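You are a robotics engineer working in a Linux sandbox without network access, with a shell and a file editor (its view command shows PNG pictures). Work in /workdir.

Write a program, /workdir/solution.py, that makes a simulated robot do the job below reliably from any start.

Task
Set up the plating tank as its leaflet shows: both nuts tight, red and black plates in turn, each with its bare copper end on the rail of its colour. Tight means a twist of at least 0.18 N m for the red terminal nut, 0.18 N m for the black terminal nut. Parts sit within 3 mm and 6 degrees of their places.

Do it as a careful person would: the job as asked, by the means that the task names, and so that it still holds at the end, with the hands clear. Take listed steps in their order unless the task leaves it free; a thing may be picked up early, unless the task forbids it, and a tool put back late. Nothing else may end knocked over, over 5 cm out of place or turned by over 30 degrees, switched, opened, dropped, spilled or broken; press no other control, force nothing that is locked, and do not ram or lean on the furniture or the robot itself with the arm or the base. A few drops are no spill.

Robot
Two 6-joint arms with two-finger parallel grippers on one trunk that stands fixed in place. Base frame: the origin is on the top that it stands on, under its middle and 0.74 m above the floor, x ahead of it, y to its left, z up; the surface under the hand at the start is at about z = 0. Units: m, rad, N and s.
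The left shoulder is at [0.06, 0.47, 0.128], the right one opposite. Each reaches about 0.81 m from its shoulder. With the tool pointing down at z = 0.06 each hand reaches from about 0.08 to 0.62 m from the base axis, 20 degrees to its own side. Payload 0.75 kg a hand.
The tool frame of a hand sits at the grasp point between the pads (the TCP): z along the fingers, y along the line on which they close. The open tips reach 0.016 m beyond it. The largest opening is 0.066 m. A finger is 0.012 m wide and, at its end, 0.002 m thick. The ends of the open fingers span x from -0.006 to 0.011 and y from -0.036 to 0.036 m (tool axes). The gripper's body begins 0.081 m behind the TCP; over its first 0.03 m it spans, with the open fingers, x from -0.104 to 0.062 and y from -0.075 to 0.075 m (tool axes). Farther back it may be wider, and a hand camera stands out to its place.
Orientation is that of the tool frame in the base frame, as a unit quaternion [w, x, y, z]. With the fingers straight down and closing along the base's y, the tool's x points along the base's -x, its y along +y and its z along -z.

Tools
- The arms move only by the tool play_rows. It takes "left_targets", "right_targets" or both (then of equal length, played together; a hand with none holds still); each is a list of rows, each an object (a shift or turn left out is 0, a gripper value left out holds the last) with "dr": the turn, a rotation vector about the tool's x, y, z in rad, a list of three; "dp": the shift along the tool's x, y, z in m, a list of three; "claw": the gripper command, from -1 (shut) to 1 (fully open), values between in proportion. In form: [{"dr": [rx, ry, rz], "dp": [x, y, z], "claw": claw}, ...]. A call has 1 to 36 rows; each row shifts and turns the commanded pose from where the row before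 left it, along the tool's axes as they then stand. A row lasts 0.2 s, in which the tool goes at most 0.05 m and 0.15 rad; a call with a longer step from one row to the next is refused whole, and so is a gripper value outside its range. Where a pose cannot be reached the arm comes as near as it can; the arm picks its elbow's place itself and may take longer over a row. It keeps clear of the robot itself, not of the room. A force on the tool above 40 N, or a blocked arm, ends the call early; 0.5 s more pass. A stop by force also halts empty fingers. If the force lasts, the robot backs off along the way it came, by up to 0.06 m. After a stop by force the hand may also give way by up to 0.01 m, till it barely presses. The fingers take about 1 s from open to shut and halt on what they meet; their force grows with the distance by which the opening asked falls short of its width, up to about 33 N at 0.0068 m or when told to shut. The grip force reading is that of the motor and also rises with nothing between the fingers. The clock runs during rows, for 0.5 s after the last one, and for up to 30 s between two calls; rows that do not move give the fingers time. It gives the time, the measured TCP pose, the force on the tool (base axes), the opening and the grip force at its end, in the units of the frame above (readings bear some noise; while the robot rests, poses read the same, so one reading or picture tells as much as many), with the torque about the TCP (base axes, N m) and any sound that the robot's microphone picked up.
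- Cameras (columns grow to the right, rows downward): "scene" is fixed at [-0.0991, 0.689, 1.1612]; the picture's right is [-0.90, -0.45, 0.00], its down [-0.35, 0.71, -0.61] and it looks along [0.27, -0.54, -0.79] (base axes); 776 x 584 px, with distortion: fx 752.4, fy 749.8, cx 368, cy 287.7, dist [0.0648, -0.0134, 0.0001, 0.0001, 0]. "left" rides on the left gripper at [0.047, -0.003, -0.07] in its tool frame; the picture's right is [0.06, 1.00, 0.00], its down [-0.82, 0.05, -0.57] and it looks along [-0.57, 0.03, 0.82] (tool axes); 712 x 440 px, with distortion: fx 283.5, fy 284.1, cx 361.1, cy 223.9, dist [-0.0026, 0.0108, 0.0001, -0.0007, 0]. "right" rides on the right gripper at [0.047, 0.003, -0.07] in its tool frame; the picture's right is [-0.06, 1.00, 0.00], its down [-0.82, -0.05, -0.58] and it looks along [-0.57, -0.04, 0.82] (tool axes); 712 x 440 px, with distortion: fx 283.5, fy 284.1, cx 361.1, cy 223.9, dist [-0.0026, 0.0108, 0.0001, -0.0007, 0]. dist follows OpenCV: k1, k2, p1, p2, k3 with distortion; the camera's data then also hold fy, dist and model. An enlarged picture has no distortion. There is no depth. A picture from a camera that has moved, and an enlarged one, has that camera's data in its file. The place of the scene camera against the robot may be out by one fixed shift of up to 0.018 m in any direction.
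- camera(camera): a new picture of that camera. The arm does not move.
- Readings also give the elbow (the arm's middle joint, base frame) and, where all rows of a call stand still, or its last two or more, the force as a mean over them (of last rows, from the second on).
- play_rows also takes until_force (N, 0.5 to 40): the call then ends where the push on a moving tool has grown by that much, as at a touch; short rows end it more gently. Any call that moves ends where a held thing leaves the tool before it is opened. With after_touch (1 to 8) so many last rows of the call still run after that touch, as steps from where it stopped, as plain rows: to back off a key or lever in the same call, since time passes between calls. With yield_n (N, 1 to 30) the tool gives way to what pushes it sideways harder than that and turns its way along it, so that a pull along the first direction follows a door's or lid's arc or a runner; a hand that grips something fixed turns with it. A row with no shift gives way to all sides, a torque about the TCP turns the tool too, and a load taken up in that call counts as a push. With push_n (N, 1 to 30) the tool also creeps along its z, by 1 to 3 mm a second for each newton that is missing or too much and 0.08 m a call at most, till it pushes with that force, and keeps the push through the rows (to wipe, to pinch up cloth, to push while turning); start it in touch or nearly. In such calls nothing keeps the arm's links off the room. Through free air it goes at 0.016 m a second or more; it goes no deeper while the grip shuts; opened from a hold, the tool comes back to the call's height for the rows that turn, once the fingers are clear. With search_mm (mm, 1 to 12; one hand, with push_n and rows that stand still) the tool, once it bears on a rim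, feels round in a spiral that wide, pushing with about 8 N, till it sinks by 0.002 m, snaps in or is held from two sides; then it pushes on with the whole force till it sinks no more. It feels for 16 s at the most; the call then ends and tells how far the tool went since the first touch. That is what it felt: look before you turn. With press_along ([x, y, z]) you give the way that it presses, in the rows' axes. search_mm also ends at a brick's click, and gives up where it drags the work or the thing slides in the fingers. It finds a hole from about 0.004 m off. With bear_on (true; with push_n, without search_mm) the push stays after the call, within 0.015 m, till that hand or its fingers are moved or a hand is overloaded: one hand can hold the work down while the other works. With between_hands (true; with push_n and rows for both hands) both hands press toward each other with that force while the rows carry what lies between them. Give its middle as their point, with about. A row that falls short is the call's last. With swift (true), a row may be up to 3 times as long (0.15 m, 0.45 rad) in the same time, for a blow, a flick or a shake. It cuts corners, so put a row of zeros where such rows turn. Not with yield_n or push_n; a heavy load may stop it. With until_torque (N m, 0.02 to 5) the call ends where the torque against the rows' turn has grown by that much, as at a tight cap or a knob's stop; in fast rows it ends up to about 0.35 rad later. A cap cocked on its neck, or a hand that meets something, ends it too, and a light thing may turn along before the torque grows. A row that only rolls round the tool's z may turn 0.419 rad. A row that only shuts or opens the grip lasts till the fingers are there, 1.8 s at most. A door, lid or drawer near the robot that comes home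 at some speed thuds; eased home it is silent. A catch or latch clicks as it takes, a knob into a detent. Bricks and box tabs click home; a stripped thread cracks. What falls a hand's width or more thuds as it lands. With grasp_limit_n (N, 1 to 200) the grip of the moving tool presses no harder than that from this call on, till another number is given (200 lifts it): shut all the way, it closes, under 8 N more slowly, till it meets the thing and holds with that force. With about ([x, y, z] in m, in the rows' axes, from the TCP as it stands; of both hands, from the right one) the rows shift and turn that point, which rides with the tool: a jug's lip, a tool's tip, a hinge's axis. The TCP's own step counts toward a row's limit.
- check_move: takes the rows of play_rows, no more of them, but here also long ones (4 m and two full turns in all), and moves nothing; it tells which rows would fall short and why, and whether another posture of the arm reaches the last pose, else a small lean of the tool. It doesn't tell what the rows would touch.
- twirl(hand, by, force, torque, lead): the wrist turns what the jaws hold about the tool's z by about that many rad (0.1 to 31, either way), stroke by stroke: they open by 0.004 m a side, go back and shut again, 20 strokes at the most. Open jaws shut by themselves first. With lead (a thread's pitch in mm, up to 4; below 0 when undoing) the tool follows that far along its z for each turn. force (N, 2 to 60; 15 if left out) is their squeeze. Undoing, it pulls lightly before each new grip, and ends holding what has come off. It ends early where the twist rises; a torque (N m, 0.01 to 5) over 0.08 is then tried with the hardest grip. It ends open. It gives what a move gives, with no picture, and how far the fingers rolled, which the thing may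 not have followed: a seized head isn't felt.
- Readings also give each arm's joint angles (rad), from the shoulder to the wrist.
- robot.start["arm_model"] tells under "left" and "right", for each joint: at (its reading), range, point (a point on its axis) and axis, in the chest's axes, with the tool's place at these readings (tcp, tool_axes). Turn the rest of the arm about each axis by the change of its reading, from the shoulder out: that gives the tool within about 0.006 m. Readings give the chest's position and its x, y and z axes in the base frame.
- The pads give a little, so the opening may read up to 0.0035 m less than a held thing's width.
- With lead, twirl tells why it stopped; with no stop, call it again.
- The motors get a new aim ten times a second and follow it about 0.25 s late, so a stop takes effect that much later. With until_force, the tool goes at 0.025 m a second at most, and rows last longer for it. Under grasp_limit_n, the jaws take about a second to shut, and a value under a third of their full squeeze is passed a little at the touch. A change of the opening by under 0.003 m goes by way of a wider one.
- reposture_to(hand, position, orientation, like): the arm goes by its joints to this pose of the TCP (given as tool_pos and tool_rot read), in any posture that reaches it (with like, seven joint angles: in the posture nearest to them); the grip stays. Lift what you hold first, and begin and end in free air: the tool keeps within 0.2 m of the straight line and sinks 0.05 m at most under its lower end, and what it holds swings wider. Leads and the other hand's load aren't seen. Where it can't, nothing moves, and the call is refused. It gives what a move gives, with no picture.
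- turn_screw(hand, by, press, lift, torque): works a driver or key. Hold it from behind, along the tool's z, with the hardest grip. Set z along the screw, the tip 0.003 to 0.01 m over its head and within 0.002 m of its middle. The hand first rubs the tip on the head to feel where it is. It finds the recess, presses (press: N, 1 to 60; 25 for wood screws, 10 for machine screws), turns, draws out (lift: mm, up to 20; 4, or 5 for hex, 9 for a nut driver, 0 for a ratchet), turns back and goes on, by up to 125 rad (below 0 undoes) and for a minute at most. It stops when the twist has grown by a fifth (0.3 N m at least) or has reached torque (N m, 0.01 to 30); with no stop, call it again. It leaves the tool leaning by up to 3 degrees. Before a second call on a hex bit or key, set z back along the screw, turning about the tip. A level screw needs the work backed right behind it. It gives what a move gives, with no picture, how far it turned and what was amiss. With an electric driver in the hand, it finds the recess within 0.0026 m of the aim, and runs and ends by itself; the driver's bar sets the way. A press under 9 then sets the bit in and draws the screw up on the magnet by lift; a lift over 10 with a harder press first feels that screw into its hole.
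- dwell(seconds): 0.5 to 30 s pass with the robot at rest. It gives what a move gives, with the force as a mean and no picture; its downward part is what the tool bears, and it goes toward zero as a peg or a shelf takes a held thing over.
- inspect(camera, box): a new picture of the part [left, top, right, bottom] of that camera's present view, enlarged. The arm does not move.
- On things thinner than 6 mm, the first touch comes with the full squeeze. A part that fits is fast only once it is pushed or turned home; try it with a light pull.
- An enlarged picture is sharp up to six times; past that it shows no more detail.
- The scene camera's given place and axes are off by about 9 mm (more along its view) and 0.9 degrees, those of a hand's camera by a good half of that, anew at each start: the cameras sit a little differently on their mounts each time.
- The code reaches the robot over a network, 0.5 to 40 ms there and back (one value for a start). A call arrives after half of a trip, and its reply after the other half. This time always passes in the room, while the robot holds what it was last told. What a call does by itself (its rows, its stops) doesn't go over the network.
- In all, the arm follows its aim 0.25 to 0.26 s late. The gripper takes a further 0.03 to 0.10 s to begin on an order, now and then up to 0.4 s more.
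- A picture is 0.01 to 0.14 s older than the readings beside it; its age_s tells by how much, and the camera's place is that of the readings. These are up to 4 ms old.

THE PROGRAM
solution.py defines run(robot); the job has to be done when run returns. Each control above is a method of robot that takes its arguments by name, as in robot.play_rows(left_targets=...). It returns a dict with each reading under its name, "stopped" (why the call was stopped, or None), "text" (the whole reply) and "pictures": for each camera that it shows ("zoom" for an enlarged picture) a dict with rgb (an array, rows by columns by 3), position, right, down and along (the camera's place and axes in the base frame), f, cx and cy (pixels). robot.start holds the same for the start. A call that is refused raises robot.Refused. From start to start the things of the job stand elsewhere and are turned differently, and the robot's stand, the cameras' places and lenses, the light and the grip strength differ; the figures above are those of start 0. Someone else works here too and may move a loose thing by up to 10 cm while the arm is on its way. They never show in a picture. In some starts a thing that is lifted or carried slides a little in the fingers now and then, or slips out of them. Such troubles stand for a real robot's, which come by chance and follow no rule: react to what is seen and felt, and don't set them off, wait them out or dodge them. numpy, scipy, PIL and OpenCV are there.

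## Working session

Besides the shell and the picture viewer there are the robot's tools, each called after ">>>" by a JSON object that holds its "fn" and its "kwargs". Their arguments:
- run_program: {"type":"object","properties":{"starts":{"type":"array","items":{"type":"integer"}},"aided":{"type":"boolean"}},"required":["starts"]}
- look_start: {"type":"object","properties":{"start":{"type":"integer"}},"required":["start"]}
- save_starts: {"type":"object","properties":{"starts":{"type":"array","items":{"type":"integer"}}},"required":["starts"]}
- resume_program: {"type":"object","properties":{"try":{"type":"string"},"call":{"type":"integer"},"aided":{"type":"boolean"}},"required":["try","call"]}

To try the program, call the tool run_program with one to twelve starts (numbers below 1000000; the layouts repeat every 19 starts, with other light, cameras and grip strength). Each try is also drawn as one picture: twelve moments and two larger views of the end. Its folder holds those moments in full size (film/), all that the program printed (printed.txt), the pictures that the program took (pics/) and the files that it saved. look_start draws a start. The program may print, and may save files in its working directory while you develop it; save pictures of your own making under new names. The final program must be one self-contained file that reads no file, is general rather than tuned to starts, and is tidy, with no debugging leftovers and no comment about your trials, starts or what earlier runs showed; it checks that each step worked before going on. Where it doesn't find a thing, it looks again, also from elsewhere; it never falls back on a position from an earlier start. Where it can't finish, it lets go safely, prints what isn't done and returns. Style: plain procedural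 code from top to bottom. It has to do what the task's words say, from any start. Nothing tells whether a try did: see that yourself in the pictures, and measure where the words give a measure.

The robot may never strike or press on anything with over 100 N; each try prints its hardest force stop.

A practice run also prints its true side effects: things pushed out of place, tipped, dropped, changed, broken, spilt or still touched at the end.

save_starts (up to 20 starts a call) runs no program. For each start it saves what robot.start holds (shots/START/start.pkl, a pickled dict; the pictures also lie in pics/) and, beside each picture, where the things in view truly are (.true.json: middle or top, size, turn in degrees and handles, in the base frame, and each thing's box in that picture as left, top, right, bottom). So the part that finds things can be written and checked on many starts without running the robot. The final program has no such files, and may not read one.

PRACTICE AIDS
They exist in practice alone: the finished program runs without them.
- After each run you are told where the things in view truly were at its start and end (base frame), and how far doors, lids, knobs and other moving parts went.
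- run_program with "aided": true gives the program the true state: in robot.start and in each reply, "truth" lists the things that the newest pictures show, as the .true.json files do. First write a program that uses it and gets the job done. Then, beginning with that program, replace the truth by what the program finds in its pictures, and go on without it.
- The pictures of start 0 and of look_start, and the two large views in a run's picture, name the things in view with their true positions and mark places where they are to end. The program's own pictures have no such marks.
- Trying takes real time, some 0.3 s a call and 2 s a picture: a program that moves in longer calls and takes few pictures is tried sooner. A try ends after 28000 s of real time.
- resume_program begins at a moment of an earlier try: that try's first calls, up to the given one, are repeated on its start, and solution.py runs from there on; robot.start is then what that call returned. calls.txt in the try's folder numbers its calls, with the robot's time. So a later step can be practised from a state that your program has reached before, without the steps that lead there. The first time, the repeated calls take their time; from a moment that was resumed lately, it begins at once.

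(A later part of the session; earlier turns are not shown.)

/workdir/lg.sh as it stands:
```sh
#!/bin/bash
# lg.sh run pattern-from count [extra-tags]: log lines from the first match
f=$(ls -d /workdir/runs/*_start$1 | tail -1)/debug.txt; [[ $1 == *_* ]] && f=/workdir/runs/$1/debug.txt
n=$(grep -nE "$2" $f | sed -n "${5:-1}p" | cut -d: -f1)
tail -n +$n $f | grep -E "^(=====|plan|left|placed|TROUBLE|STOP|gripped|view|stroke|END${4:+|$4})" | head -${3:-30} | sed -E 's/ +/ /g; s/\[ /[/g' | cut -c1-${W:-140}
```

>>> {"fn": "run_program", "kwargs": {"starts": [126,127,128,129,130,131,132,133,135,138,141,143]}}

```text
start 126: the program ran to its end; ended at 1626 s after 1228 calls; force stops 0; side effects: none; picture: runs/024_start126/film.png
truly, at the start (base frame, m): plating tank middle [0.264, -0.03, 0.054], turned -91.0 degrees; air sparger middle [0.269, 0.217, 0.069], turned 0.0 degrees; red bus rail middle [0.268, 0.413, 0.012], turned -116.0 degrees; black bus rail middle [0.305, 0.287, 0.023], turned 0.0 degrees; anode plate middle [0.31, -0.245, 0.062], turned -97.0 degrees; cathode plate middle [0.295, -0.372, 0.062], turned -97.0 degrees; anode plate middle [0.307, -0.277, 0.062], turned -97.0 degrees; cathode plate middle [0.292, -0.404, 0.062], turned -97.0 degrees; anode plate middle [0.303, -0.309, 0.062], turned -97.0 degrees; cathode plate middle [0.288, -0.436, 0.062], turned -97.0 degrees; anode plate middle [0.299, -0.34, 0.062], turned -97.0 degrees; immersion heater middle [0.345, 0.145, 0.053], turned -90.0 degrees; stem thermometer middle [0.29, 0.145, 0.053], turned -90.0 degrees; reference probe middle [0.24, 0.145, 0.053], turned -90.0 degrees; red terminal nut middle [0.469, 0.274, 0.009], turned -125.0 degrees; black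 terminal nut middle [0.146, -0.02, 0.009], turned -13.0 degrees
truly, at the end (base frame, m): plating tank middle [0.262, -0.031, 0.054], turned -92.0 degrees; air sparger middle [0.262, -0.03, 0.077], turned -93.0 degrees; red bus rail middle [0.312, -0.033, 0.103], turned -92.0 degrees; black bus rail middle [0.212, -0.029, 0.103], turned 87.0 degrees; anode plate middle [0.265, 0.041, 0.081], turned -92.0 degrees; cathode plate middle [0.262, -0.031, 0.081], turned 87.0 degrees; anode plate middle [0.26, -0.103, 0.081], turned -92.0 degrees; cathode plate middle [0.26, -0.079, 0.081], turned 88.0 degrees; anode plate middle [0.263, -0.007, 0.081], turned -92.0 degrees; cathode plate middle [0.264, 0.017, 0.081], turned 88.0 degrees; anode plate middle [0.26, -0.055, 0.081], turned -92.0 degrees; immersion heater middle [0.267, 0.076, 0.081], turned 164.0 degrees; stem thermometer middle [0.24, -0.137, 0.081], turned -31.0 degrees; reference probe middle [0.276, -0.138, 0.081], turned -151.0 degrees; red terminal nut middle [0.307, -0.137, 0.109], turned 136.0 degrees; black terminal nut middle [0.208, -0.133, 0.109], turned 163.0 degrees
The tank is set up.

start 127: the program ran to its end; ended at 1648 s after 1361 calls; force stops 0; side effects: none; picture: runs/024_start127/film.png
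truly, at the start (base frame, m): plating tank middle [0.352, -0.048, 0.054], turned 163.0 degrees; air sparger middle [0.319, 0.217, 0.069], turned 0.0 degrees; red bus rail middle [0.304, 0.329, 0.023], turned -12.0 degrees; black bus rail middle [0.307, 0.413, 0.007], turned -165.0 degrees; anode plate middle [0.347, -0.24, 0.062], turned -120.0 degrees; cathode plate middle [0.283, -0.351, 0.062], turned -120.0 degrees; anode plate middle [0.331, -0.268, 0.062], turned -120.0 degrees; cathode plate middle [0.267, -0.379, 0.062], turned -120.0 degrees; anode plate middle [0.315, -0.296, 0.062], turned -120.0 degrees; cathode plate middle [0.251, -0.407, 0.062], turned -120.0 degrees; anode plate middle [0.299, -0.324, 0.062], turned -120.0 degrees; immersion heater middle [0.395, 0.145, 0.053], turned -90.0 degrees; stem thermometer middle [0.34, 0.145, 0.053], turned -90.0 degrees; reference probe middle [0.29, 0.145, 0.053], turned -90.0 degrees; red terminal nut middle [0.55, 0.251, 0.009], turned 179.0 degrees; black terminal nut middle [0.465, 0.363, 0.009], turned 76.0 degrees
truly, at the end (base frame, m): plating tank middle [0.352, -0.047, 0.054], turned 163.0 degrees; air sparger middle [0.351, -0.047, 0.077], turned 163.0 degrees; red bus rail middle [0.337, -0.095, 0.103], turned 163.0 degrees; black bus rail middle [0.367, 0.001, 0.103], turned -17.0 degrees; anode plate middle [0.421, -0.067, 0.081], turned 163.0 degrees; cathode plate middle [0.398, -0.061, 0.081], turned -17.0 degrees; anode plate middle [0.329, -0.04, 0.081], turned 163.0 degrees; cathode plate middle [0.306, -0.033, 0.081], turned -17.0 degrees; anode plate middle [0.283, -0.026, 0.081], turned 163.0 degrees; cathode plate middle [0.352, -0.047, 0.081], turned -17.0 degrees; anode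 plate middle [0.375, -0.054, 0.081], turned 163.0 degrees; immersion heater middle [0.454, -0.079, 0.081], turned 174.0 degrees; stem thermometer middle [0.255, 0.002, 0.081], turned -47.0 degrees; reference probe middle [0.244, -0.032, 0.081], turned 12.0 degrees; red terminal nut middle [0.238, -0.064, 0.109], turned 159.0 degrees; black terminal nut middle [0.267, 0.031, 0.109], turned -2.0 degrees
Trouble: a pose is out of the left arm's reach.
The tank is set up.

start 128: the program ran to its end; ended at 1356 s after 596 calls; force stops 0; side effects: none; picture: runs/024_start128/film.png
truly, at the start (base frame, m): plating tank middle [0.26, 0.008, 0.054], turned -154.0 degrees; air sparger middle [0.269, 0.267, 0.069], turned 0.0 degrees; red bus rail middle [0.295, 0.456, 0.007], turned -13.0 degrees; black bus rail middle [0.305, 0.337, 0.023], turned 0.0 degrees; anode plate middle [0.269, -0.187, 0.062], turned -84.0 degrees; cathode plate middle [0.284, -0.314, 0.062], turned -84.0 degrees; anode plate middle [0.273, -0.219, 0.062], turned -84.0 degrees; cathode plate middle [0.287, -0.346, 0.062], turned -84.0 degrees; anode plate middle [0.277, -0.25, 0.062], turned -84.0 degrees; cathode plate middle [0.291, -0.378, 0.062], turned -84.0 degrees; anode plate middle [0.28, -0.282, 0.062], turned -84.0 degrees; immersion heater middle [0.345, 0.195, 0.053], turned -90.0 degrees; stem thermometer middle [0.29, 0.195, 0.053], turned -90.0 degrees; reference probe middle [0.24, 0.195, 0.053], turned -90.0 degrees; red terminal nut middle [0.459, 0.288, 0.011], turned 118.0 degrees; black terminal nut middle [0.304, 0.153, 0.009], turned -174.0 degrees
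truly, at the end (base frame, m): plating tank middle [0.259, 0.004, 0.054], turned -153.0 degrees; air sparger middle [0.26, 0.005, 0.077], turned -153.0 degrees; red bus rail middle [0.281, -0.041, 0.103], turned 27.0 degrees; black bus rail middle [0.236, 0.048, 0.103], turned -153.0 degrees; anode plate middle [0.269, -0.187, 0.062], turned -84.0 degrees; cathode plate middle [0.284, -0.314, 0.062], turned -84.0 degrees; anode plate middle [0.273, -0.219, 0.062], turned -84.0 degrees; cathode plate middle [0.287, -0.346, 0.062], turned -84.0 degrees; anode plate middle [0.277, -0.25, 0.062], turned -84.0 degrees; cathode plate middle [0.291, -0.378, 0.062], turned -84.0 degrees; anode plate middle [0.28, -0.282, 0.062], turned -84.0 degrees; immersion heater middle [0.345, 0.195, 0.053], turned -90.0 degrees; stem thermometer middle [0.29, 0.195, 0.053], turned -90.0 degrees; reference probe middle [0.24, 0.195, 0.053], turned -90.0 degrees; red terminal nut middle [0.189, -0.088, 0.109], turned 167.0 degrees; black terminal nut middle [0.304, 0.153, 0.009], turned -174.0 degrees
Trouble: the red nut is not where it was.
Trouble: the red nut has slid in the fingers.
Trouble: no arm can bring the black nut to its place.
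Trouble: no arm can bring the black nut to its place.
Trouble: no arm can bring the black nut to its place.
Trouble: no arm can bring the black nut to its place.
Trouble: no arm can bring the black nut to its place.
Trouble: no arm can bring the black nut to its place.
Trouble: no arm can bring the black nut to its place.
Not done: red plate 1, red plate 2, red plate 3, red plate 4, black plate 1, black plate 2, black plate 3, heater, probe, thermometer, black nut.

start 129: the program ran to its end; ended at 1787 s after 1275 calls; force stops 0; side effects: none; picture: runs/024_start129/film.png
truly, at the start (base frame, m): plating tank middle [0.314, 0.002, 0.054], turned -164.0 degrees; air sparger middle [0.233, 0.254, 0.069], turned -1.0 degrees; red bus rail middle [0.483, 0.345, 0.016], turned 16.0 degrees; black bus rail middle [0.334, 0.466, 0.007], turned -160.0 degrees; anode plate middle [0.381, -0.171, 0.062], turned -102.0 degrees; cathode plate middle [0.355, -0.296, 0.062], turned -102.0 degrees; anode plate middle [0.374, -0.202, 0.062], turned -102.0 degrees; cathode plate middle [0.348, -0.328, 0.062], turned -102.0 degrees; anode plate middle [0.368, -0.234, 0.062], turned -102.0 degrees; cathode plate middle [0.342, -0.359, 0.062], turned -102.0 degrees; anode plate middle [0.361, -0.265, 0.062], turned -102.0 degrees; immersion heater middle [0.392, 0.18, 0.053], turned -88.0 degrees; stem thermometer middle [0.337, 0.179, 0.053], turned -88.0 degrees; reference probe middle [0.287, 0.177, 0.053], turned -88.0 degrees; red terminal nut middle [0.513, 0.237, 0.009], turned 127.0 degrees; black terminal nut middle [0.486, 0.056, 0.009], turned -91.0 degrees
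truly, at the end (base frame, m): plating tank middle [0.314, 0.004, 0.054], turned -165.0 degrees; air sparger middle [0.315, 0.005, 0.077], turned -165.0 degrees; red bus rail middle [0.326, -0.045, 0.103], turned 15.0 degrees; black bus rail middle [0.3, 0.053, 0.103], turned -165.0 degrees; anode plate middle [0.289, -0.002, 0.081], turned -165.0 degrees; cathode plate middle [0.359, 0.016, 0.081], turned 15.0 degrees; anode plate middle [0.244, -0.015, 0.081], turned -165.0 degrees; cathode plate middle [0.313, 0.004, 0.081], turned 15.0 degrees; anode plate middle [0.383, 0.023, 0.081], turned -165.0 degrees; cathode plate middle [0.267, -0.008, 0.081], turned 15.0 degrees; anode plate middle [0.336, 0.011, 0.081], turned -165.0 degrees; immersion heater middle [0.417, 0.031, 0.081], turned 47.0 degrees; stem thermometer middle [0.205, -0.006, 0.081], turned -165.0 degrees; reference probe middle [0.215, -0.041, 0.081], turned 165.0 degrees; red terminal nut middle [0.226, -0.071, 0.109], turned -40.0 degrees; black terminal nut middle [0.2, 0.026, 0.109], turned 31.0 degrees
Trouble: the red nut does not show in the fingers as it should.
Trouble: the right arm was stopped (stopped in row 9 (right hand): the held thing left the tool; the commanded pose is now the measured one).
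The tank is set up.

start 130: the program ran to its end; ended at 1586 s after 1211 calls; force stops 0; side effects: none; picture: runs/024_start130/film.png
truly, at the start (base frame, m): plating tank middle [0.244, -0.101, 0.054], turned -167.0 degrees; air sparger middle [0.264, 0.213, 0.069], turned 0.0 degrees; red bus rail middle [0.358, 0.417, 0.007], turned 153.0 degrees; black bus rail middle [0.3, 0.283, 0.023], turned 0.0 degrees; anode plate middle [0.27, -0.234, 0.062], turned -88.0 degrees; cathode plate middle [0.274, -0.362, 0.062], turned -88.0 degrees; anode plate middle [0.271, -0.266, 0.062], turned -88.0 degrees; cathode plate middle [0.276, -0.394, 0.062], turned -88.0 degrees; anode plate middle [0.272, -0.298, 0.062], turned -88.0 degrees; cathode plate middle [0.277, -0.426, 0.062], turned -88.0 degrees; anode plate middle [0.273, -0.33, 0.062], turned -88.0 degrees; immersion heater middle [0.34, 0.14, 0.053], turned -90.0 degrees; stem thermometer middle [0.285, 0.141, 0.053], turned -90.0 degrees; reference probe middle [0.235, 0.141, 0.053], turned -90.0 degrees; red terminal nut middle [0.345, 0.068, 0.009], turned 78.0 degrees; black terminal nut middle [0.165, 0.023, 0.009], turned -93.0 degrees
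truly, at the end (base frame, m): plating tank middle [0.244, -0.103, 0.054], turned -167.0 degrees; air sparger middle [0.244, -0.102, 0.077], turned -167.0 degrees; red bus rail middle [0.256, -0.152, 0.103], turned 13.0 degrees; black bus rail middle [0.233, -0.055, 0.103], turned -167.0 degrees; anode plate middle [0.314, -0.086, 0.081], turned -167.0 degrees; cathode plate middle [0.197, -0.114, 0.081], turned 13.0 degrees; anode plate middle [0.267, -0.097, 0.081], turned -167.0 degrees; cathode plate middle [0.291, -0.093, 0.081], turned 14.0 degrees; anode plate middle [0.22, -0.108, 0.081], turned -167.0 degrees; cathode plate middle [0.244, -0.103, 0.081], turned 14.0 degrees; anode plate middle [0.174, -0.119, 0.081], turned -167.0 degrees; immersion heater middle [0.348, -0.078, 0.081], turned -149.0 degrees; stem thermometer middle [0.135, -0.111, 0.081], turned -14.0 degrees; reference probe middle [0.144, -0.145, 0.081], turned 137.0 degrees; red terminal nut middle [0.154, -0.176, 0.109], turned 152.0 degrees; black terminal nut middle [0.131, -0.079, 0.109], turned -112.0 degrees
The tank is set up.

start 131: the program ran to its end; ended at 932 s after 645 calls; force stops 0; side effects: none; picture: runs/024_start131/film.png
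truly, at the start (base frame, m): plating tank middle [0.326, -0.109, 0.054], turned 178.0 degrees; air sparger middle [0.319, 0.167, 0.069], turned 0.0 degrees; red bus rail middle [0.33, 0.377, 0.007], turned -1.0 degrees; black bus rail middle [0.354, 0.323, 0.007], turned -174.0 degrees; anode plate middle [0.343, -0.29, 0.062], turned -88.0 degrees; cathode plate middle [0.347, -0.418, 0.062], turned -88.0 degrees; anode plate middle [0.344, -0.322, 0.062], turned -88.0 degrees; cathode plate middle [0.348, -0.45, 0.062], turned -88.0 degrees; anode plate middle [0.345, -0.354, 0.062], turned -88.0 degrees; cathode plate middle [0.35, -0.482, 0.062], turned -88.0 degrees; anode plate middle [0.346, -0.386, 0.062], turned -88.0 degrees; immersion heater middle [0.395, 0.095, 0.053], turned -90.0 degrees; stem thermometer middle [0.34, 0.095, 0.053], turned -90.0 degrees; reference probe middle [0.29, 0.095, 0.053], turned -90.0 degrees; red terminal nut middle [0.221, 0.083, 0.017], turned 101.0 degrees; black terminal nut middle [0.491, 0.183, 0.017], turned 77.0 degrees
truly, at the end (base frame, m): plating tank middle [0.326, -0.109, 0.054], turned 178.0 degrees; air sparger middle [0.328, -0.108, 0.077], turned 177.0 degrees; red bus rail middle [0.371, -0.159, 0.111], turned 178.0 degrees; black bus rail middle [0.328, -0.059, 0.103], turned -2.0 degrees; anode plate middle [0.343, -0.29, 0.062], turned -88.0 degrees; cathode plate middle [0.347, -0.418, 0.062], turned -88.0 degrees; anode plate middle [0.344, -0.322, 0.062], turned -88.0 degrees; cathode plate middle [0.348, -0.45, 0.062], turned -88.0 degrees; anode plate middle [0.345, -0.354, 0.062], turned -88.0 degrees; cathode plate middle [0.35, -0.482, 0.062], turned -88.0 degrees; anode plate middle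 [0.346, -0.386, 0.062], turned -88.0 degrees; immersion heater middle [0.395, 0.095, 0.053], turned -90.0 degrees; stem thermometer middle [0.34, 0.095, 0.053], turned -90.0 degrees; reference probe middle [0.29, 0.095, 0.053], turned -90.0 degrees; red terminal nut middle [0.221, 0.083, 0.017], turned 101.0 degrees; black terminal nut middle [0.491, 0.183, 0.017], turned 77.0 degrees
Trouble: the red rail is 5.7 mm and 4 degrees off its place.
Trouble: the red rail has slid in the fingers.
Trouble: the red rail has slid in the fingers.
Trouble: the red rail has slid in the fingers.
Trouble: the red rail has slid in the fingers.
Trouble: the red rail is not where it was.
Trouble: the red rail has slid in the fingers.
Not done: red plate 1, red plate 2, red plate 3, red plate 4, black plate 1, black plate 2, black plate 3, red rail, heater, probe, thermometer, red nut, black nut.

start 132: the program ran to its end; ended at 964 s after 343 calls; force stops 0; side effects: none; picture: runs/024_start132/film.png
truly, at the start (base frame, m): plating tank middle [0.294, -0.12, 0.054], turned 178.0 degrees; air sparger middle [0.314, 0.173, 0.069], turned -1.0 degrees; red bus rail middle [0.351, 0.289, 0.023], turned -1.0 degrees; black bus rail middle [0.284, -0.021, 0.007], turned 2.0 degrees; anode plate middle [0.259, -0.313, 0.062], turned -55.0 degrees; cathode plate middle [0.332, -0.418, 0.062], turned -55.0 degrees; anode plate middle [0.277, -0.339, 0.062], turned -55.0 degrees; cathode plate middle [0.35, -0.444, 0.062], turned -55.0 degrees; anode plate middle [0.295, -0.365, 0.062], turned -55.0 degrees; cathode plate middle [0.369, -0.47, 0.062], turned -55.0 degrees; anode plate middle [0.314, -0.391, 0.062], turned -55.0 degrees; immersion heater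 middle [0.389, 0.1, 0.053], turned -91.0 degrees; stem thermometer middle [0.334, 0.101, 0.053], turned -91.0 degrees; reference probe middle [0.284, 0.102, 0.053], turned -91.0 degrees; red terminal nut middle [0.514, 0.158, 0.009], turned -173.0 degrees; black terminal nut middle [0.453, 0.145, 0.017], turned -167.0 degrees
truly, at the end (base frame, m): plating tank middle [0.294, -0.12, 0.054], turned 178.0 degrees; air sparger middle [0.4, 0.422, 0.061], turned 15.0 degrees; red bus rail middle [0.351, 0.289, 0.023], turned -1.0 degrees; black bus rail middle [0.284, -0.021, 0.007], turned 2.0 degrees; anode plate middle [0.259, -0.313, 0.062], turned -55.0 degrees; cathode plate middle [0.332, -0.418, 0.062], turned -55.0 degrees; anode plate middle [0.277, -0.339, 0.062], turned -55.0 degrees; cathode plate middle [0.35, -0.444, 0.062], turned -55.0 degrees; anode plate middle [0.295, -0.365, 0.062], turned -55.0 degrees; cathode plate middle [0.369, -0.47, 0.062], turned -55.0 degrees; anode plate middle [0.314, -0.391, 0.062], turned -55.0 degrees; immersion heater middle [0.389, 0.1, 0.053], turned -91.0 degrees; stem thermometer middle [0.334, 0.101, 0.053], turned -91.0 degrees; reference probe middle [0.284, 0.102, 0.053], turned -91.0 degrees; red terminal nut middle [0.514, 0.158, 0.009], turned -173.0 degrees; black terminal nut middle [0.453, 0.145, 0.017], turned -167.0 degrees
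Trouble: the sparger is not where it was.
Trouble: the fingers were held up over the sparger.
Trouble: the sparger is not where it was.
Trouble: the sparger has slid in the fingers.
Trouble: the sparger is not where it was.
Trouble: the fingers did not close on the sparger.
Trouble: the fingers did not close on the sparger.
Not done: red plate 1, red plate 2, red plate 3, red plate 4, black plate 1, black plate 2, black plate 3, sparger, red rail, black rail, heater, probe, thermometer, red nut, black nut.

start 133: the program ran to its end; ended at 2154 s after 1347 calls; force stops 0; side effects: none; picture: runs/024_start133/film.png
truly, at the start (base frame, m): plating tank middle [0.268, -0.053, 0.054], turned -153.0 degrees; air sparger middle [0.319, 0.217, 0.069], turned 0.0 degrees; red bus rail middle [0.369, 0.367, 0.016], turned -159.0 degrees; black bus rail middle [0.355, 0.287, 0.023], turned 0.0 degrees; anode plate middle [0.365, -0.237, 0.062], turned -114.0 degrees; cathode plate middle [0.312, -0.354, 0.062], turned -114.0 degrees; anode plate middle [0.351, -0.266, 0.062], turned -114.0 degrees; cathode plate middle [0.299, -0.383, 0.062], turned -114.0 degrees; anode plate middle [0.338, -0.295, 0.062], turned -114.0 degrees; cathode plate middle [0.286, -0.412, 0.062], turned -114.0 degrees; anode plate middle [0.325, -0.325, 0.062], turned -114.0 degrees; immersion heater middle [0.395, 0.145, 0.053], turned -90.0 degrees; stem thermometer middle [0.34, 0.145, 0.053], turned -90.0 degrees; reference probe middle [0.29, 0.145, 0.053], turned -90.0 degrees; red terminal nut middle [0.468, 0.112, 0.009], turned 66.0 degrees; black terminal nut middle [0.53, 0.209, 0.009], turned -104.0 degrees
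truly, at the end (base frame, m): plating tank middle [0.268, -0.052, 0.054], turned -154.0 degrees; air sparger middle [0.267, -0.052, 0.077], turned -154.0 degrees; red bus rail middle [0.289, -0.097, 0.103], turned 26.0 degrees; black bus rail middle [0.246, -0.007, 0.103], turned -154.0 degrees; anode plate middle [0.333, -0.02, 0.081], turned -155.0 degrees; cathode plate middle [0.268, -0.052, 0.081], turned 25.0 degrees; anode plate middle [0.203, -0.084, 0.081], turned -155.0 degrees; cathode plate middle [0.311, -0.032, 0.081], turned 26.0 degrees; anode plate middle [0.246, -0.062, 0.081], turned -154.0 degrees; cathode plate middle [0.225, -0.073, 0.081], turned 25.0 degrees; anode plate middle [0.29, -0.042, 0.081], turned -155.0 degrees; immersion heater middle [0.364, -0.006, 0.081], turned -81.0 degrees; stem thermometer middle [0.164, -0.082, 0.081], turned -21.0 degrees; reference probe middle [0.179, -0.114, 0.081], turned -29.0 degrees; red terminal nut middle [0.196, -0.142, 0.109], turned -174.0 degrees; black terminal nut middle [0.152, -0.052, 0.109], turned -150.0 degrees
Trouble: the sparger is not where it was.
Trouble: the red nut is not where it was.
Trouble: the red nut is not where it was.
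Trouble: the red nut is not where it was.
Trouble: the red nut is not where it was.
Trouble: the heater has slid in the fingers.
The tank is set up.

start 135: the program ran to its end; ended at 1602 s after 790 calls; force stops 0; side effects: none; picture: runs/024_start135/film.png
truly, at the start (base frame, m): plating tank middle [0.363, 0.009, 0.054], turned -14.0 degrees; air sparger middle [0.314, 0.302, 0.069], turned -1.0 degrees; red bus rail middle [0.305, 0.499, 0.007], turned 8.0 degrees; black bus rail middle [0.35, 0.372, 0.023], turned -1.0 degrees; anode plate middle [0.309, -0.141, 0.062], turned -94.0 degrees; cathode plate middle [0.299, -0.268, 0.062], turned -94.0 degrees; anode plate middle [0.306, -0.172, 0.062], turned -94.0 degrees; cathode plate middle [0.296, -0.3, 0.062], turned -94.0 degrees; anode plate middle [0.304, -0.204, 0.062], turned -94.0 degrees; cathode plate middle [0.294, -0.332, 0.062], turned -94.0 degrees; anode plate middle [0.301, -0.236, 0.062], turned -94.0 degrees; immersion heater middle [0.389, 0.229, 0.053], turned -91.0 degrees; stem thermometer middle [0.334, 0.23, 0.053], turned -91.0 degrees; reference probe middle [0.284, 0.23, 0.053], turned -91.0 degrees; red terminal nut middle [0.471, 0.333, 0.017], turned 71.0 degrees; black terminal nut middle [0.54, 0.335, 0.009], turned 145.0 degrees
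truly, at the end (base frame, m): plating tank middle [0.361, 0.002, 0.054], turned -17.0 degrees; air sparger middle [0.36, 0.004, 0.077], turned -17.0 degrees; red bus rail middle [0.376, 0.05, 0.103], turned 162.0 degrees; black bus rail middle [0.346, -0.046, 0.103], turned 162.0 degrees; anode plate middle [0.309, -0.141, 0.062], turned -94.0 degrees; cathode plate middle [0.299, -0.268, 0.062], turned -94.0 degrees; anode plate middle [0.306, -0.172, 0.062], turned -94.0 degrees; cathode plate middle [0.296, -0.3, 0.062], turned -94.0 degrees; anode plate middle [0.304, -0.204, 0.062], turned -94.0 degrees; cathode plate middle [0.294, -0.332, 0.062], turned -94.0 degrees; anode plate middle [0.301, -0.236, 0.062], turned -94.0 degrees; immersion heater middle [0.389, 0.229, 0.053], turned -91.0 degrees; stem thermometer middle [0.334, 0.23, 0.053], turned -91.0 degrees; reference probe middle [0.284, 0.23, 0.053], turned -91.0 degrees; red terminal nut middle [0.471, 0.333, 0.017], turned 71.0 degrees; black terminal nut middle [0.446, -0.077, 0.109], turned -176.0 degrees
Trouble: there is no room to turn the red nut.
Trouble: the black nut is not where it was.
Trouble: there is no room to turn the red nut.
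Trouble: there is no room to turn the red nut.
Trouble: there is no room to turn the red nut.
Trouble: there is no room to turn the red nut.
Trouble: there is no room to turn the red nut.
Trouble: there is no room to turn the red nut.
Not done: red plate 1, red plate 2, red plate 3, red plate 4, black plate 1, black plate 2, black plate 3, heater, probe, thermometer, red nut.

start 138: the program ran to its end; ended at 1650 s after 888 calls; force stops 0; side effects: none; picture: runs/024_start138/film.png
truly, at the start (base frame, m): plating tank middle [0.19, 0.135, 0.054], turned 168.0 degrees; air sparger middle [0.315, 0.421, 0.069], turned 6.0 degrees; red bus rail middle [0.274, 0.581, 0.012], turned -142.0 degrees; black bus rail middle [0.343, 0.494, 0.023], turned 6.0 degrees; anode plate middle [0.337, -0.017, 0.062], turned -101.0 degrees; cathode plate middle [0.311, -0.142, 0.062], turned -101.0 degrees; anode plate middle [0.33, -0.048, 0.062], turned -101.0 degrees; cathode plate middle [0.305, -0.174, 0.062], turned -101.0 degrees; anode plate middle [0.324, -0.08, 0.062], turned -101.0 degrees; cathode plate middle [0.299, -0.205, 0.062], turned -101.0 degrees; anode plate middle [0.318, -0.111, 0.062], turned -101.0 degrees; immersion heater middle [0.398, 0.357, 0.053], turned -84.0 degrees; stem thermometer middle [0.343, 0.351, 0.053], turned -84.0 degrees; reference probe middle [0.293, 0.346, 0.053], turned -84.0 degrees; red terminal nut middle [0.407, 0.104, 0.009], turned 164.0 degrees; black terminal nut middle [0.409, 0.192, 0.009], turned 142.0 degrees
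truly, at the end (base frame, m): plating tank middle [0.185, 0.141, 0.054], turned 164.0 degrees; air sparger middle [0.186, 0.143, 0.077], turned 163.0 degrees; red bus rail middle [0.172, 0.093, 0.103], turned 164.0 degrees; black bus rail middle [0.199, 0.19, 0.103], turned -16.0 degrees; anode plate middle [0.337, -0.017, 0.062], turned -101.0 degrees; cathode plate middle [0.311, -0.142, 0.062], turned -101.0 degrees; anode plate middle [0.33, -0.048, 0.062], turned -101.0 degrees; cathode plate middle [0.305, -0.174, 0.062], turned -101.0 degrees; anode plate middle [0.324, -0.08, 0.062], turned -101.0 degrees; cathode plate middle [0.299, -0.205, 0.062], turned -101.0 degrees; anode plate middle [0.318, -0.111, 0.062], turned -101.0 degrees; immersion heater middle [0.398, 0.357, 0.053], turned -84.0 degrees; stem thermometer middle [0.343, 0.351, 0.053], turned -84.0 degrees; reference probe middle [0.293, 0.346, 0.053], turned -84.0 degrees; red terminal nut middle [0.071, 0.122, 0.109], turned 175.0 degrees; black terminal nut middle [0.096, 0.203, 0.107], turned -57.0 degrees
Trouble: the red nut is 5.0 mm and 3 degrees off its place.
Trouble: the red nut is 5.1 mm and 4 degrees off its place.
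Trouble: the red nut is 4.7 mm and 2 degrees off its place.
Trouble: the black nut is off its stud.
The black nut is not to be seen.
The black nut is not to be seen.
The black nut is not to be seen.
Not done: red plate 1, red plate 2, red plate 3, red plate 4, black plate 1, black plate 2, black plate 3, heater, probe, thermometer, black nut.

start 141: the program ran to its end; ended at 486 s after 141 calls; force stops 0; side effects: none; picture: runs/024_start141/film.png
truly, at the start (base frame, m): plating tank middle [0.225, 0.013, 0.054], turned -9.0 degrees; air sparger middle [0.271, 0.266, 0.069], turned -2.0 degrees; red bus rail middle [0.344, 0.451, 0.007], turned -6.0 degrees; black bus rail middle [0.233, 0.341, 0.021], turned 5.0 degrees; anode plate middle [0.244, -0.187, 0.062], turned -78.0 degrees; cathode plate middle [0.271, -0.312, 0.062], turned -78.0 degrees; anode plate middle [0.251, -0.218, 0.062], turned -78.0 degrees; cathode plate middle [0.277, -0.343, 0.062], turned -78.0 degrees; anode plate middle [0.258, -0.25, 0.062], turned -78.0 degrees; cathode plate middle [0.284, -0.375, 0.062], turned -78.0 degrees; anode plate middle [0.264, -0.281, 0.062], turned -78.0 degrees; immersion heater middle [0.343, 0.191, 0.053], turned -92.0 degrees; stem thermometer middle [0.289, 0.193, 0.053], turned -92.0 degrees; reference probe middle [0.239, 0.195, 0.053], turned -92.0 degrees; red terminal nut middle [0.433, 0.348, 0.017], turned -134.0 degrees; black terminal nut middle [0.19, 0.164, 0.011], turned 66.0 degrees
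truly, at the end (base frame, m): plating tank middle [0.225, 0.013, 0.054], turned -9.0 degrees; air sparger middle [0.271, 0.266, 0.069], turned -2.0 degrees; red bus rail middle [0.344, 0.451, 0.007], turned -6.0 degrees; black bus rail middle [0.233, 0.341, 0.021], turned 5.0 degrees; anode plate middle [0.244, -0.187, 0.062], turned -78.0 degrees; cathode plate middle [0.271, -0.312, 0.062], turned -78.0 degrees; anode plate middle [0.251, -0.218, 0.062], turned -78.0 degrees; cathode plate middle [0.277, -0.343, 0.062], turned -78.0 degrees; anode plate middle [0.258, -0.25, 0.062], turned -78.0 degrees; cathode plate middle [0.284, -0.375, 0.062], turned -78.0 degrees; anode plate middle [0.264, -0.281, 0.062], turned -78.0 degrees; immersion heater middle [0.343, 0.191, 0.053], turned -92.0 degrees; stem thermometer middle [0.289, 0.193, 0.053], turned -92.0 degrees; reference probe middle [0.239, 0.195, 0.053], turned -92.0 degrees; red terminal nut middle [0.433, 0.348, 0.017], turned -134.0 degrees; black terminal nut middle [0.19, 0.164, 0.011], turned 66.0 degrees
The sparger is not to be seen.
The sparger is not to be seen.
The sparger is not to be seen.
The sparger is not to be seen.
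Not done: red plate 1, red plate 2, red plate 3, red plate 4, black plate 1, black plate 2, black plate 3, sparger, red rail, black rail, heater, probe, thermometer, red nut, black nut.

start 143: the program ran to its end; ended at 1683 s after 1255 calls; force stops 0; side effects: none; picture: runs/024_start143/film.png
truly, at the start (base frame, m): plating tank middle [0.3, -0.059, 0.054], turned -160.0 degrees; air sparger middle [0.319, 0.217, 0.069], turned 0.0 degrees; red bus rail middle [0.392, 0.328, 0.023], turned 173.0 degrees; black bus rail middle [0.33, 0.391, 0.007], turned 176.0 degrees; anode plate middle [0.318, -0.244, 0.062], turned -89.0 degrees; cathode plate middle [0.32, -0.372, 0.062], turned -89.0 degrees; anode plate middle [0.318, -0.276, 0.062], turned -89.0 degrees; cathode plate middle [0.321, -0.404, 0.062], turned -89.0 degrees; anode plate middle [0.319, -0.308, 0.062], turned -89.0 degrees; cathode plate middle [0.321, -0.436, 0.062], turned -89.0 degrees; anode plate middle [0.319, -0.34, 0.062], turned -89.0 degrees; immersion heater middle [0.395, 0.145, 0.053], turned -90.0 degrees; stem thermometer middle [0.34, 0.145, 0.053], turned -90.0 degrees; reference probe middle [0.29, 0.145, 0.053], turned -90.0 degrees; red terminal nut middle [0.473, 0.038, 0.009], turned -89.0 degrees; black terminal nut middle [0.171, 0.103, 0.009], turned -15.0 degrees
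truly, at the end (base frame, m): plating tank middle [0.3, -0.057, 0.054], turned -161.0 degrees; air sparger middle [0.3, -0.057, 0.077], turned -161.0 degrees; red bus rail middle [0.316, -0.104, 0.103], turned -161.0 degrees; black bus rail middle [0.283, -0.01, 0.103], turned 19.0 degrees; anode plate middle [0.278, -0.065, 0.081], turned -161.0 degrees; cathode plate middle [0.345, -0.041, 0.081], turned 19.0 degrees; anode plate middle [0.368, -0.032, 0.081], turned -161.0 degrees; cathode plate middle [0.3, -0.057, 0.081], turned 19.0 degrees; anode plate middle [0.232, -0.08, 0.081], turned -161.0 degrees; cathode plate middle [0.254, -0.072, 0.081], turned 19.0 degrees; anode plate middle [0.322, -0.048, 0.081], turned -161.0 degrees; immersion heater middle [0.401, -0.023, 0.081], turned -140.0 degrees; stem thermometer middle [0.192, -0.076, 0.081], turned -10.0 degrees; reference probe middle [0.205, -0.109, 0.081], turned -116.0 degrees; red terminal nut middle [0.218, -0.139, 0.109], turned 11.0 degrees; black terminal nut middle [0.185, -0.044, 0.109], turned 164.0 degrees
Trouble: the fingers were held up over the sparger.
Trouble: the red rail is 6.1 mm and 2 degrees off its place.
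Trouble: the heater has slid in the fingers.
The tank is set up.
```

```bash
cd /workdir; export OMP_NUM_THREADS=1 OPENBLAS_NUM_THREADS=1; grep -E "^(cand|found) sparger" runs/024_start141/debug.txt | head -8 | cut -c1-110; grep -E "^found sparger" runs/02[24]_start*/debug.txt | cut -c6-60 | awk '{printf "%s:%s/%s ", substr($1,10,3), $4,$5}'; python sv.py runs/024_start141 1 2 3 11 c2
```

```text
cand sparger 0.51 0.0 0.21 0.35 0.39 1.88 [0.2 0.3 0. ]
cand sparger 0.45 0.0 0.1 0.18 0.19 8.62 [0.1 0.3 0. ]
cand sparger 0.44 0.0 0.12 0.2 0.2 7.56 [0.1 0.3 0. ]
cand sparger 0.43 0.0 0.18 0.31 0.32 1.02 [0.2 0.3 0. ]
cand sparger 0.43 0.0 0.12 0.22 0.21 12.16 [0.2 0.2 0. ]
cand sparger 0.43 0.0 0.17 0.3 0.25 9.31 [0.1 0.4 0. ]
cand sparger 0.42 0.0 0.15 0.28 0.31 0.68 [0.3 0.3 0. ]
cand sparger 0.42 0.0 0.13 0.25 0.2 8.43 [0.2 0.4 0. ]
114:0.82/1.35 115:0.93/1.6 116:0.83/1.43 117:0.78/0.87 118:0.94/1.6 119:0.68/0.8 120:0.86/1.49 121:0.89/1.48 122:0.89/1.5 123:0.93/1.57 124:0.92/1.49 125:0.92/1.59 126:0.56/0.52 127:0.9/1.41 128:0.92/1.46 129:0.76/0.7 130:0.89/1.36 131:0.92/1.43 132:0.91/1.35 132:0.85/1.33 132:0.92/1.41 133:0.9/1.41 133:0.85/1.28 135:0.83/1.32 138:0.93/1.47 143:0.93/1.45 
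```

View /workdir/v/a.png

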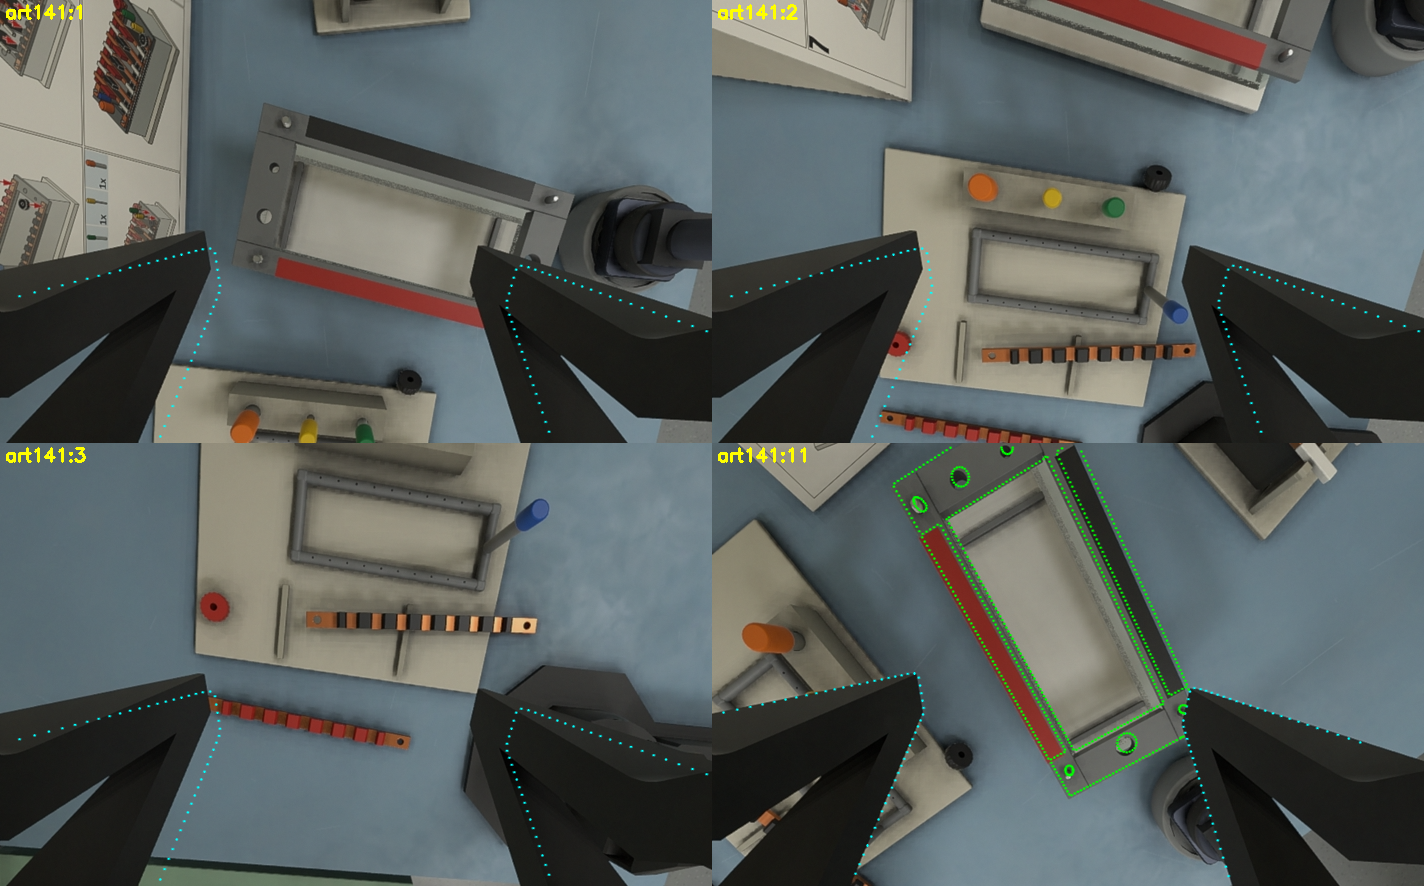

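```bash
cd /workdir; W=120 ./lg.sh 132 '===== sparger' 200 'sight sparger|slid' | grep -vE "^view [0-9]+ (left|right) call [0-9]+ \[[0-9. -]* (3[0-9][0-9]|4[0-9][0-9])\.?[0-9]*\]" | head -70
```

```text
===== sparger call 37 t 111.5 cpu 27.23
plan sparger right -40 270 2.56 [525. -465. 0.]
view 12 right call 42 [227.7 172.7 214.8]
sight sparger 0 1.0 0.02 0.02 0.49 [0.2 -0.8 -1. -0.4 -0.4 0.5] [2. 1. 2. 6. 6. 6.]
TROUBLE the sparger is not where it was
view 16 left call 54 [331.8 502.8 367. ]
view 17 right call 59 [276.8 -46.4 331. ]
view 21 right call 68 [286.1 -120.5 339. ]
===== sparger call 73 t 263.2 cpu 38.18
plan sparger right 32 90 3.39 [90. -240. 0.]
view 23 right call 79 [228.1 166.9 191. ]
sight sparger 0 0.84 0.71 0.71 1.32 [-0.5 -0.7 -0.9 -5.5 -3. -0.5] [2. 1. 2. 6. 6. 6.]
view 24 right call 82 [230.9 167.5 182. ]
sight sparger 0 0.85 0.73 0.73 0.76 [-0.5 -0. 0.3 -2. -0.6 -1.1] [1. 1. 1. 5. 5. 5.]
view 25 right call 84 [232.5 168.8 153.3]
sight sparger 0 0.84 0.76 0.76 0.32 [-0.4 -0.1 0.1 -0.2 0.4 0.5] [1. 1. 1. 4. 4. 5.]
TROUBLE the fingers were held up over the sparger
view 28 left call 107 [307.4 405.3 363. ]
===== sparger call 129 t 415.1 cpu 47.56
plan sparger right -40 255 3.58 [510. -450. 0.]
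view 36 right call 134 [231.3 172.7 215.5]
sight sparger 0 1.0 0.03 0.03 0.63 [-0.7 -0.6 -0.9 -1.3 -0.1 -0.6] [2. 1. 2. 6. 6. 6.]
TROUBLE the sparger is not where it was
===== sparger call 165 t 541.7 cpu 56.88
plan sparger left 0 270 0.83 [120. 105. 0.]
view 47 left call 168 [232.3 176.7 212.8]
sight sparger 0 0.9 1.33 1.33 0.71 [0.5 -0.5 0.3 -0.8 -3.7 -1.7] [1. 1. 1. 6. 6. 6.]
view 48 left call 172 [232.3 174.4 183.6]
sight sparger 0 0.9 1.32 1.32 0.53 [-0.2 -0.5 -0.1 -0.6 -0.9 -1. ] [1. 1. 1. 4. 4. 5.]
view 49 left call 174 [233. 176.6 152.2]
sight sparger 0 0.91 1.33 1.33 0.3 [0.2 -0.2 -0.1 -0.5 -0.7 0.9] [1. 1. 1. 4. 4. 5.]
gripped sparger 12.8 14.0 [-0. 0.4 0.5 -2. 0.6 0. ] 20.8
view 50 left call 190 [231.8 174.8 263.7]
sight sparger 0 0.99 1.36 1.36 0.49 [0.4 -0.5 0.2 -1.5 0.7 0.5] [1. 5. 2. 37. 11. 37.]
slid [0.3 -0.2 -0.7 0.3 1.2 -0.1]
view 51 left call 194 [161.4 27.5 264.6]
sight sparger 0 0.44 0.43 0.43 4.11 [-0.2 -1.9 -0.2 -10.9 0.5 -19.7] [1. 2. 1. 12. 4. 12.]
sight sparger 1 0.97 1.34 1.34 8.92 [-1. -2.1 -6.7 38.2 9.3 -62. ] [3. 10. 3. 70. 28. 70.]
slid [0.9 -0.3 4.7 -10.2 -35.9 61.7]
view 52 left call 198 [161.6 25.2 149.4]
sight sparger 0 0.98 1.35 1.35 0.3 [0.1 -0.2 -0.3 0.3 -1.2 -0.5] [1. 2. 1. 13. 5. 13.]
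slid [1. -0.3 5.1 -9.4 -36.1 62.3]
TROUBLE the sparger has slid in the fingers
===== sparger call 199 t 603.9 cpu 61.07
plan sparger left 0 270 5.63 [405. 420. 0.]
view 53 left call 202 [318.3 399.6 270.5]
sight sparger 0 0.98 1.35 1.35 0.6 [-0. -0.3 0.1 -5.3 1.3 -2.3] [1. 2. 1. 11. 4. 11.]
slid [-0.3 -0. -0.1 -1. 4.6 1.8]
view 54 left call 204 [318.5 400.3 147.8]
sight sparger 0 0.98 1.34 1.34 0.14 [-0. 0.1 0. -1.5 0.1 -0.8] [1. 2. 1. 11. 4. 11.]
slid [-0.4 -0.1 -0.1 -1.1 5.6 2.2]
view 55 left call 211 [318.7 400.1 129.9]
sight sparger 0 0.98 1.36 1.36 0.07 [0. 0. -0. 1.7 0.8 -0.3] [1. 2. 1. 11. 4. 11.]
slid [-0.4 -0.1 -0.1 -1.4 4.1 2.6]
left sparger -4.0 [3.3 -2.5 -2.9 -8.1 -11.9 -0.3]
view 56 left call 222 [319.5 402.6 174.3]
sight sparger 0 0.76 1.08 1.08 0.46 [2.2 0.3 1.6 3.4 -3.6 0.1] [4. 4. 4. 70. 70. 70.]
sight sparger 1 0.76 1.09 1.09 0.37 [2.2 0.3 1.6 3.3 -3.6 0.1] [4. 4. 4. 73. 73. 73.]
sight sparger 2 0.76 1.09 1.09 0.18 [2.2 0.3 1.6 3.4 -3.6 0.1] [6. 6. 6. 88. 88. 88.]
===== sparger call 223 t 637.0 cpu 63.77
plan sparger left -48 285 5.83 direct
view 57 left call 226 [323.9 392.4 205.5]
sight sparger 0 0.0 0.0 0.0 0.0 [0. 0. 0. 0. 0. 0.] [1. 1. 1. 9. 9. 9.]
TROUBLE the sparger is not where it was
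view 60 left call 233 [303.2 393.2 361. ]
view 61 left call 236 [331.1 503.1 366. ]
view 63 right call 243 [285.3 -224.2 338. ]
===== sparger call 254 t 731.9 cpu 71.06
plan sparger right 8 270 0.37 direct
view 68 right call 260 [385.7 -131.8 228.5]
```

```bash
cd /workdir; for s in 132 143; do echo "-- $s"; grep -m1 -B22 "held up" runs/024_start$s/debug.txt | grep -E "^(follow|lower|settle|view|plan)" | sed -E 's/ +/ /g' | cut -c1-120; done; grep -m1 "^plan" runs/024_start143/debug.txt; grep -E "^plan sparger" runs/024_start133/debug.txt; cat /tmp/q.py
```

```text
-- 132
view 24 right call 82 [230.9 167.5 182. ]
follow right [ -0.2 12.7 -27.3 -5.4 20.1 10.4] [ 0. -1. 1. 1. -1. -1.] [ -0.2 31.5 -71.6 -1. 34.8 9.2]
settle 0 1.07
view 25 right call 84 [232.5 168.8 153.3]
follow right [-0.3 1.5 -2. 3.2 -1.1 3.6] [ 0. -1. 1. 1. -1. -1.] [ -0. 23.9 -55.3 2.2 22.7 2.9]
settle 1 0.72
follow right [ 0.3 4. -12.2 0.1 6.3 3.3] [ 0. -1. 1. -1. -1. -1.] [ 0.2 23. -54.1 0.3 23.4 0.8]
lower 25.48 [0.2 0.7 1.6]
follow right [ 0.5 6. -12.3 -1.9 3.6 -1. ] [ 0. -1. 1. 0. -1. -1.] [ 0. 21. -48. 0.3 20.2 -0.9]
lower 21.84 [0.6 1.1 0.5]
follow right [ -0.4 5.4 -10.1 -2.1 5.3 -2.4] [ 0. -1. 1. 1. -1. -1.] [ -0.2 18. -46.1 1.2 18.4 -0.4]
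lower 18.2 [ 0.5 0.5 -0.1]
follow right [ 0.3 3.8 -12.1 -0.2 0.4 0. ] [ 0. -1. 1. 1. -1. 0.] [ -0. 15.3 -46.1 2.3 15.8 0.8]
lower 14.56 [0.4 1.8 2.3]
follow right [ -0.2 3.7 -10.9 1.9 -3.3 -2.3] [ 0. -1. 1. 0. -1. -1.] [ -0.1 15. -46.1 2.4 15.6 0.8]
lower 10.92 [0.6 2.2 2.3]
follow right [ 0.3 3. -13.8 -2. 3.8 -2. ] [ 0. -1. 1. 0. -1. 0.] [ -0. 15. -46.1 1.4 17.2 2. ]
lower 7.28 [0.5 1.4 3.1]
follow right [ -0.3 3. -22.7 2.1 10. 0. ] [ 0. -1. 1. 1. -1. 0.] [ -0.2 15. -46.1 2.4 15.4 3. ]
lower 3.64 [-0.1 2. 6.2]
-- 143
follow left [ 2.7 2.7 -3.3 -1.9 0.7 -5.2] [ 1. 1. 1. 1. -1. 1.] [ 2.6 -2.1 5.5 -1.2 -1.9 0.2]
settle 0 1.14
view 13 left call 42 [224.7 211. 182.8]
follow left [-2.5 -3.7 4.4 2.3 -5.2 0.8] [-1. 1. 1. 1. -1. 1.] [ 1. -3.7 7.5 -0. -2.3 3.3]
settle 0 0.78
view 14 left call 44 [242.9 220.5 153.2]
follow left [-0.4 3.8 -6.2 3.1 6.2 1.5] [-1. 1. -1. -1. 1. -1.] [ 2.4 -1.5 4.8 -1.4 0.8 2.9]
settle 1 0.83
follow left [ 0.1 0.5 -2. 0.9 -0.5 0. ] [ 0. 0. 1. -1. -1. 0.] [ 2.7 -3.8 8.5 -3.2 -2.9 1.9]
lower 25.46 [ 0.3 -0.5 0.1]
follow left [ 0.3 -2.4 2.4 -1.8 -3.3 1.5] [ 0. 1. 1. 0. -1. 1.] [ 2.6 -4. 9.5 -3.7 -2.7 1.9]
lower 21.82 [0.2 0.2 0.1]
follow left [ 0.1 -5.8 -4.7 -0.1 6.8 0. ] [ 0. 1. 1. 0. -1. 0.] [ 2.5 -2.8 8.3 -2.8 -1. 1.2]
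lower 18.19 [0.2 0.2 3.4]
follow left [ 1.6 -9.4 -10.8 -4.7 14.9 -0.5] [ 0. 1. 1. 1. -1. 1.] [ 2.4 0.1 10.6 -2.7 -4.4 1.2]
lower 14.55 [0.4 0. 6.6]
plan sparger left 24 90 0.93 direct
plan sparger left -16 270 0.64 direct
plan sparger left 16 75 0.85 direct
import sys; sys.path.insert(0,'/workdir')
from sv import *
for a in sys.argv[1:]:
    r,n=a.split(':'); D=pickle.load(open(f'{rundir(r)}/st/v{n}.pkl','rb')); A=D['S']['arms'][D['arm']=='right']; print(a,D['arm'],D['q'].round(2),'aim',A['aim'].round(2),'off',A['offset'].round(3))
```

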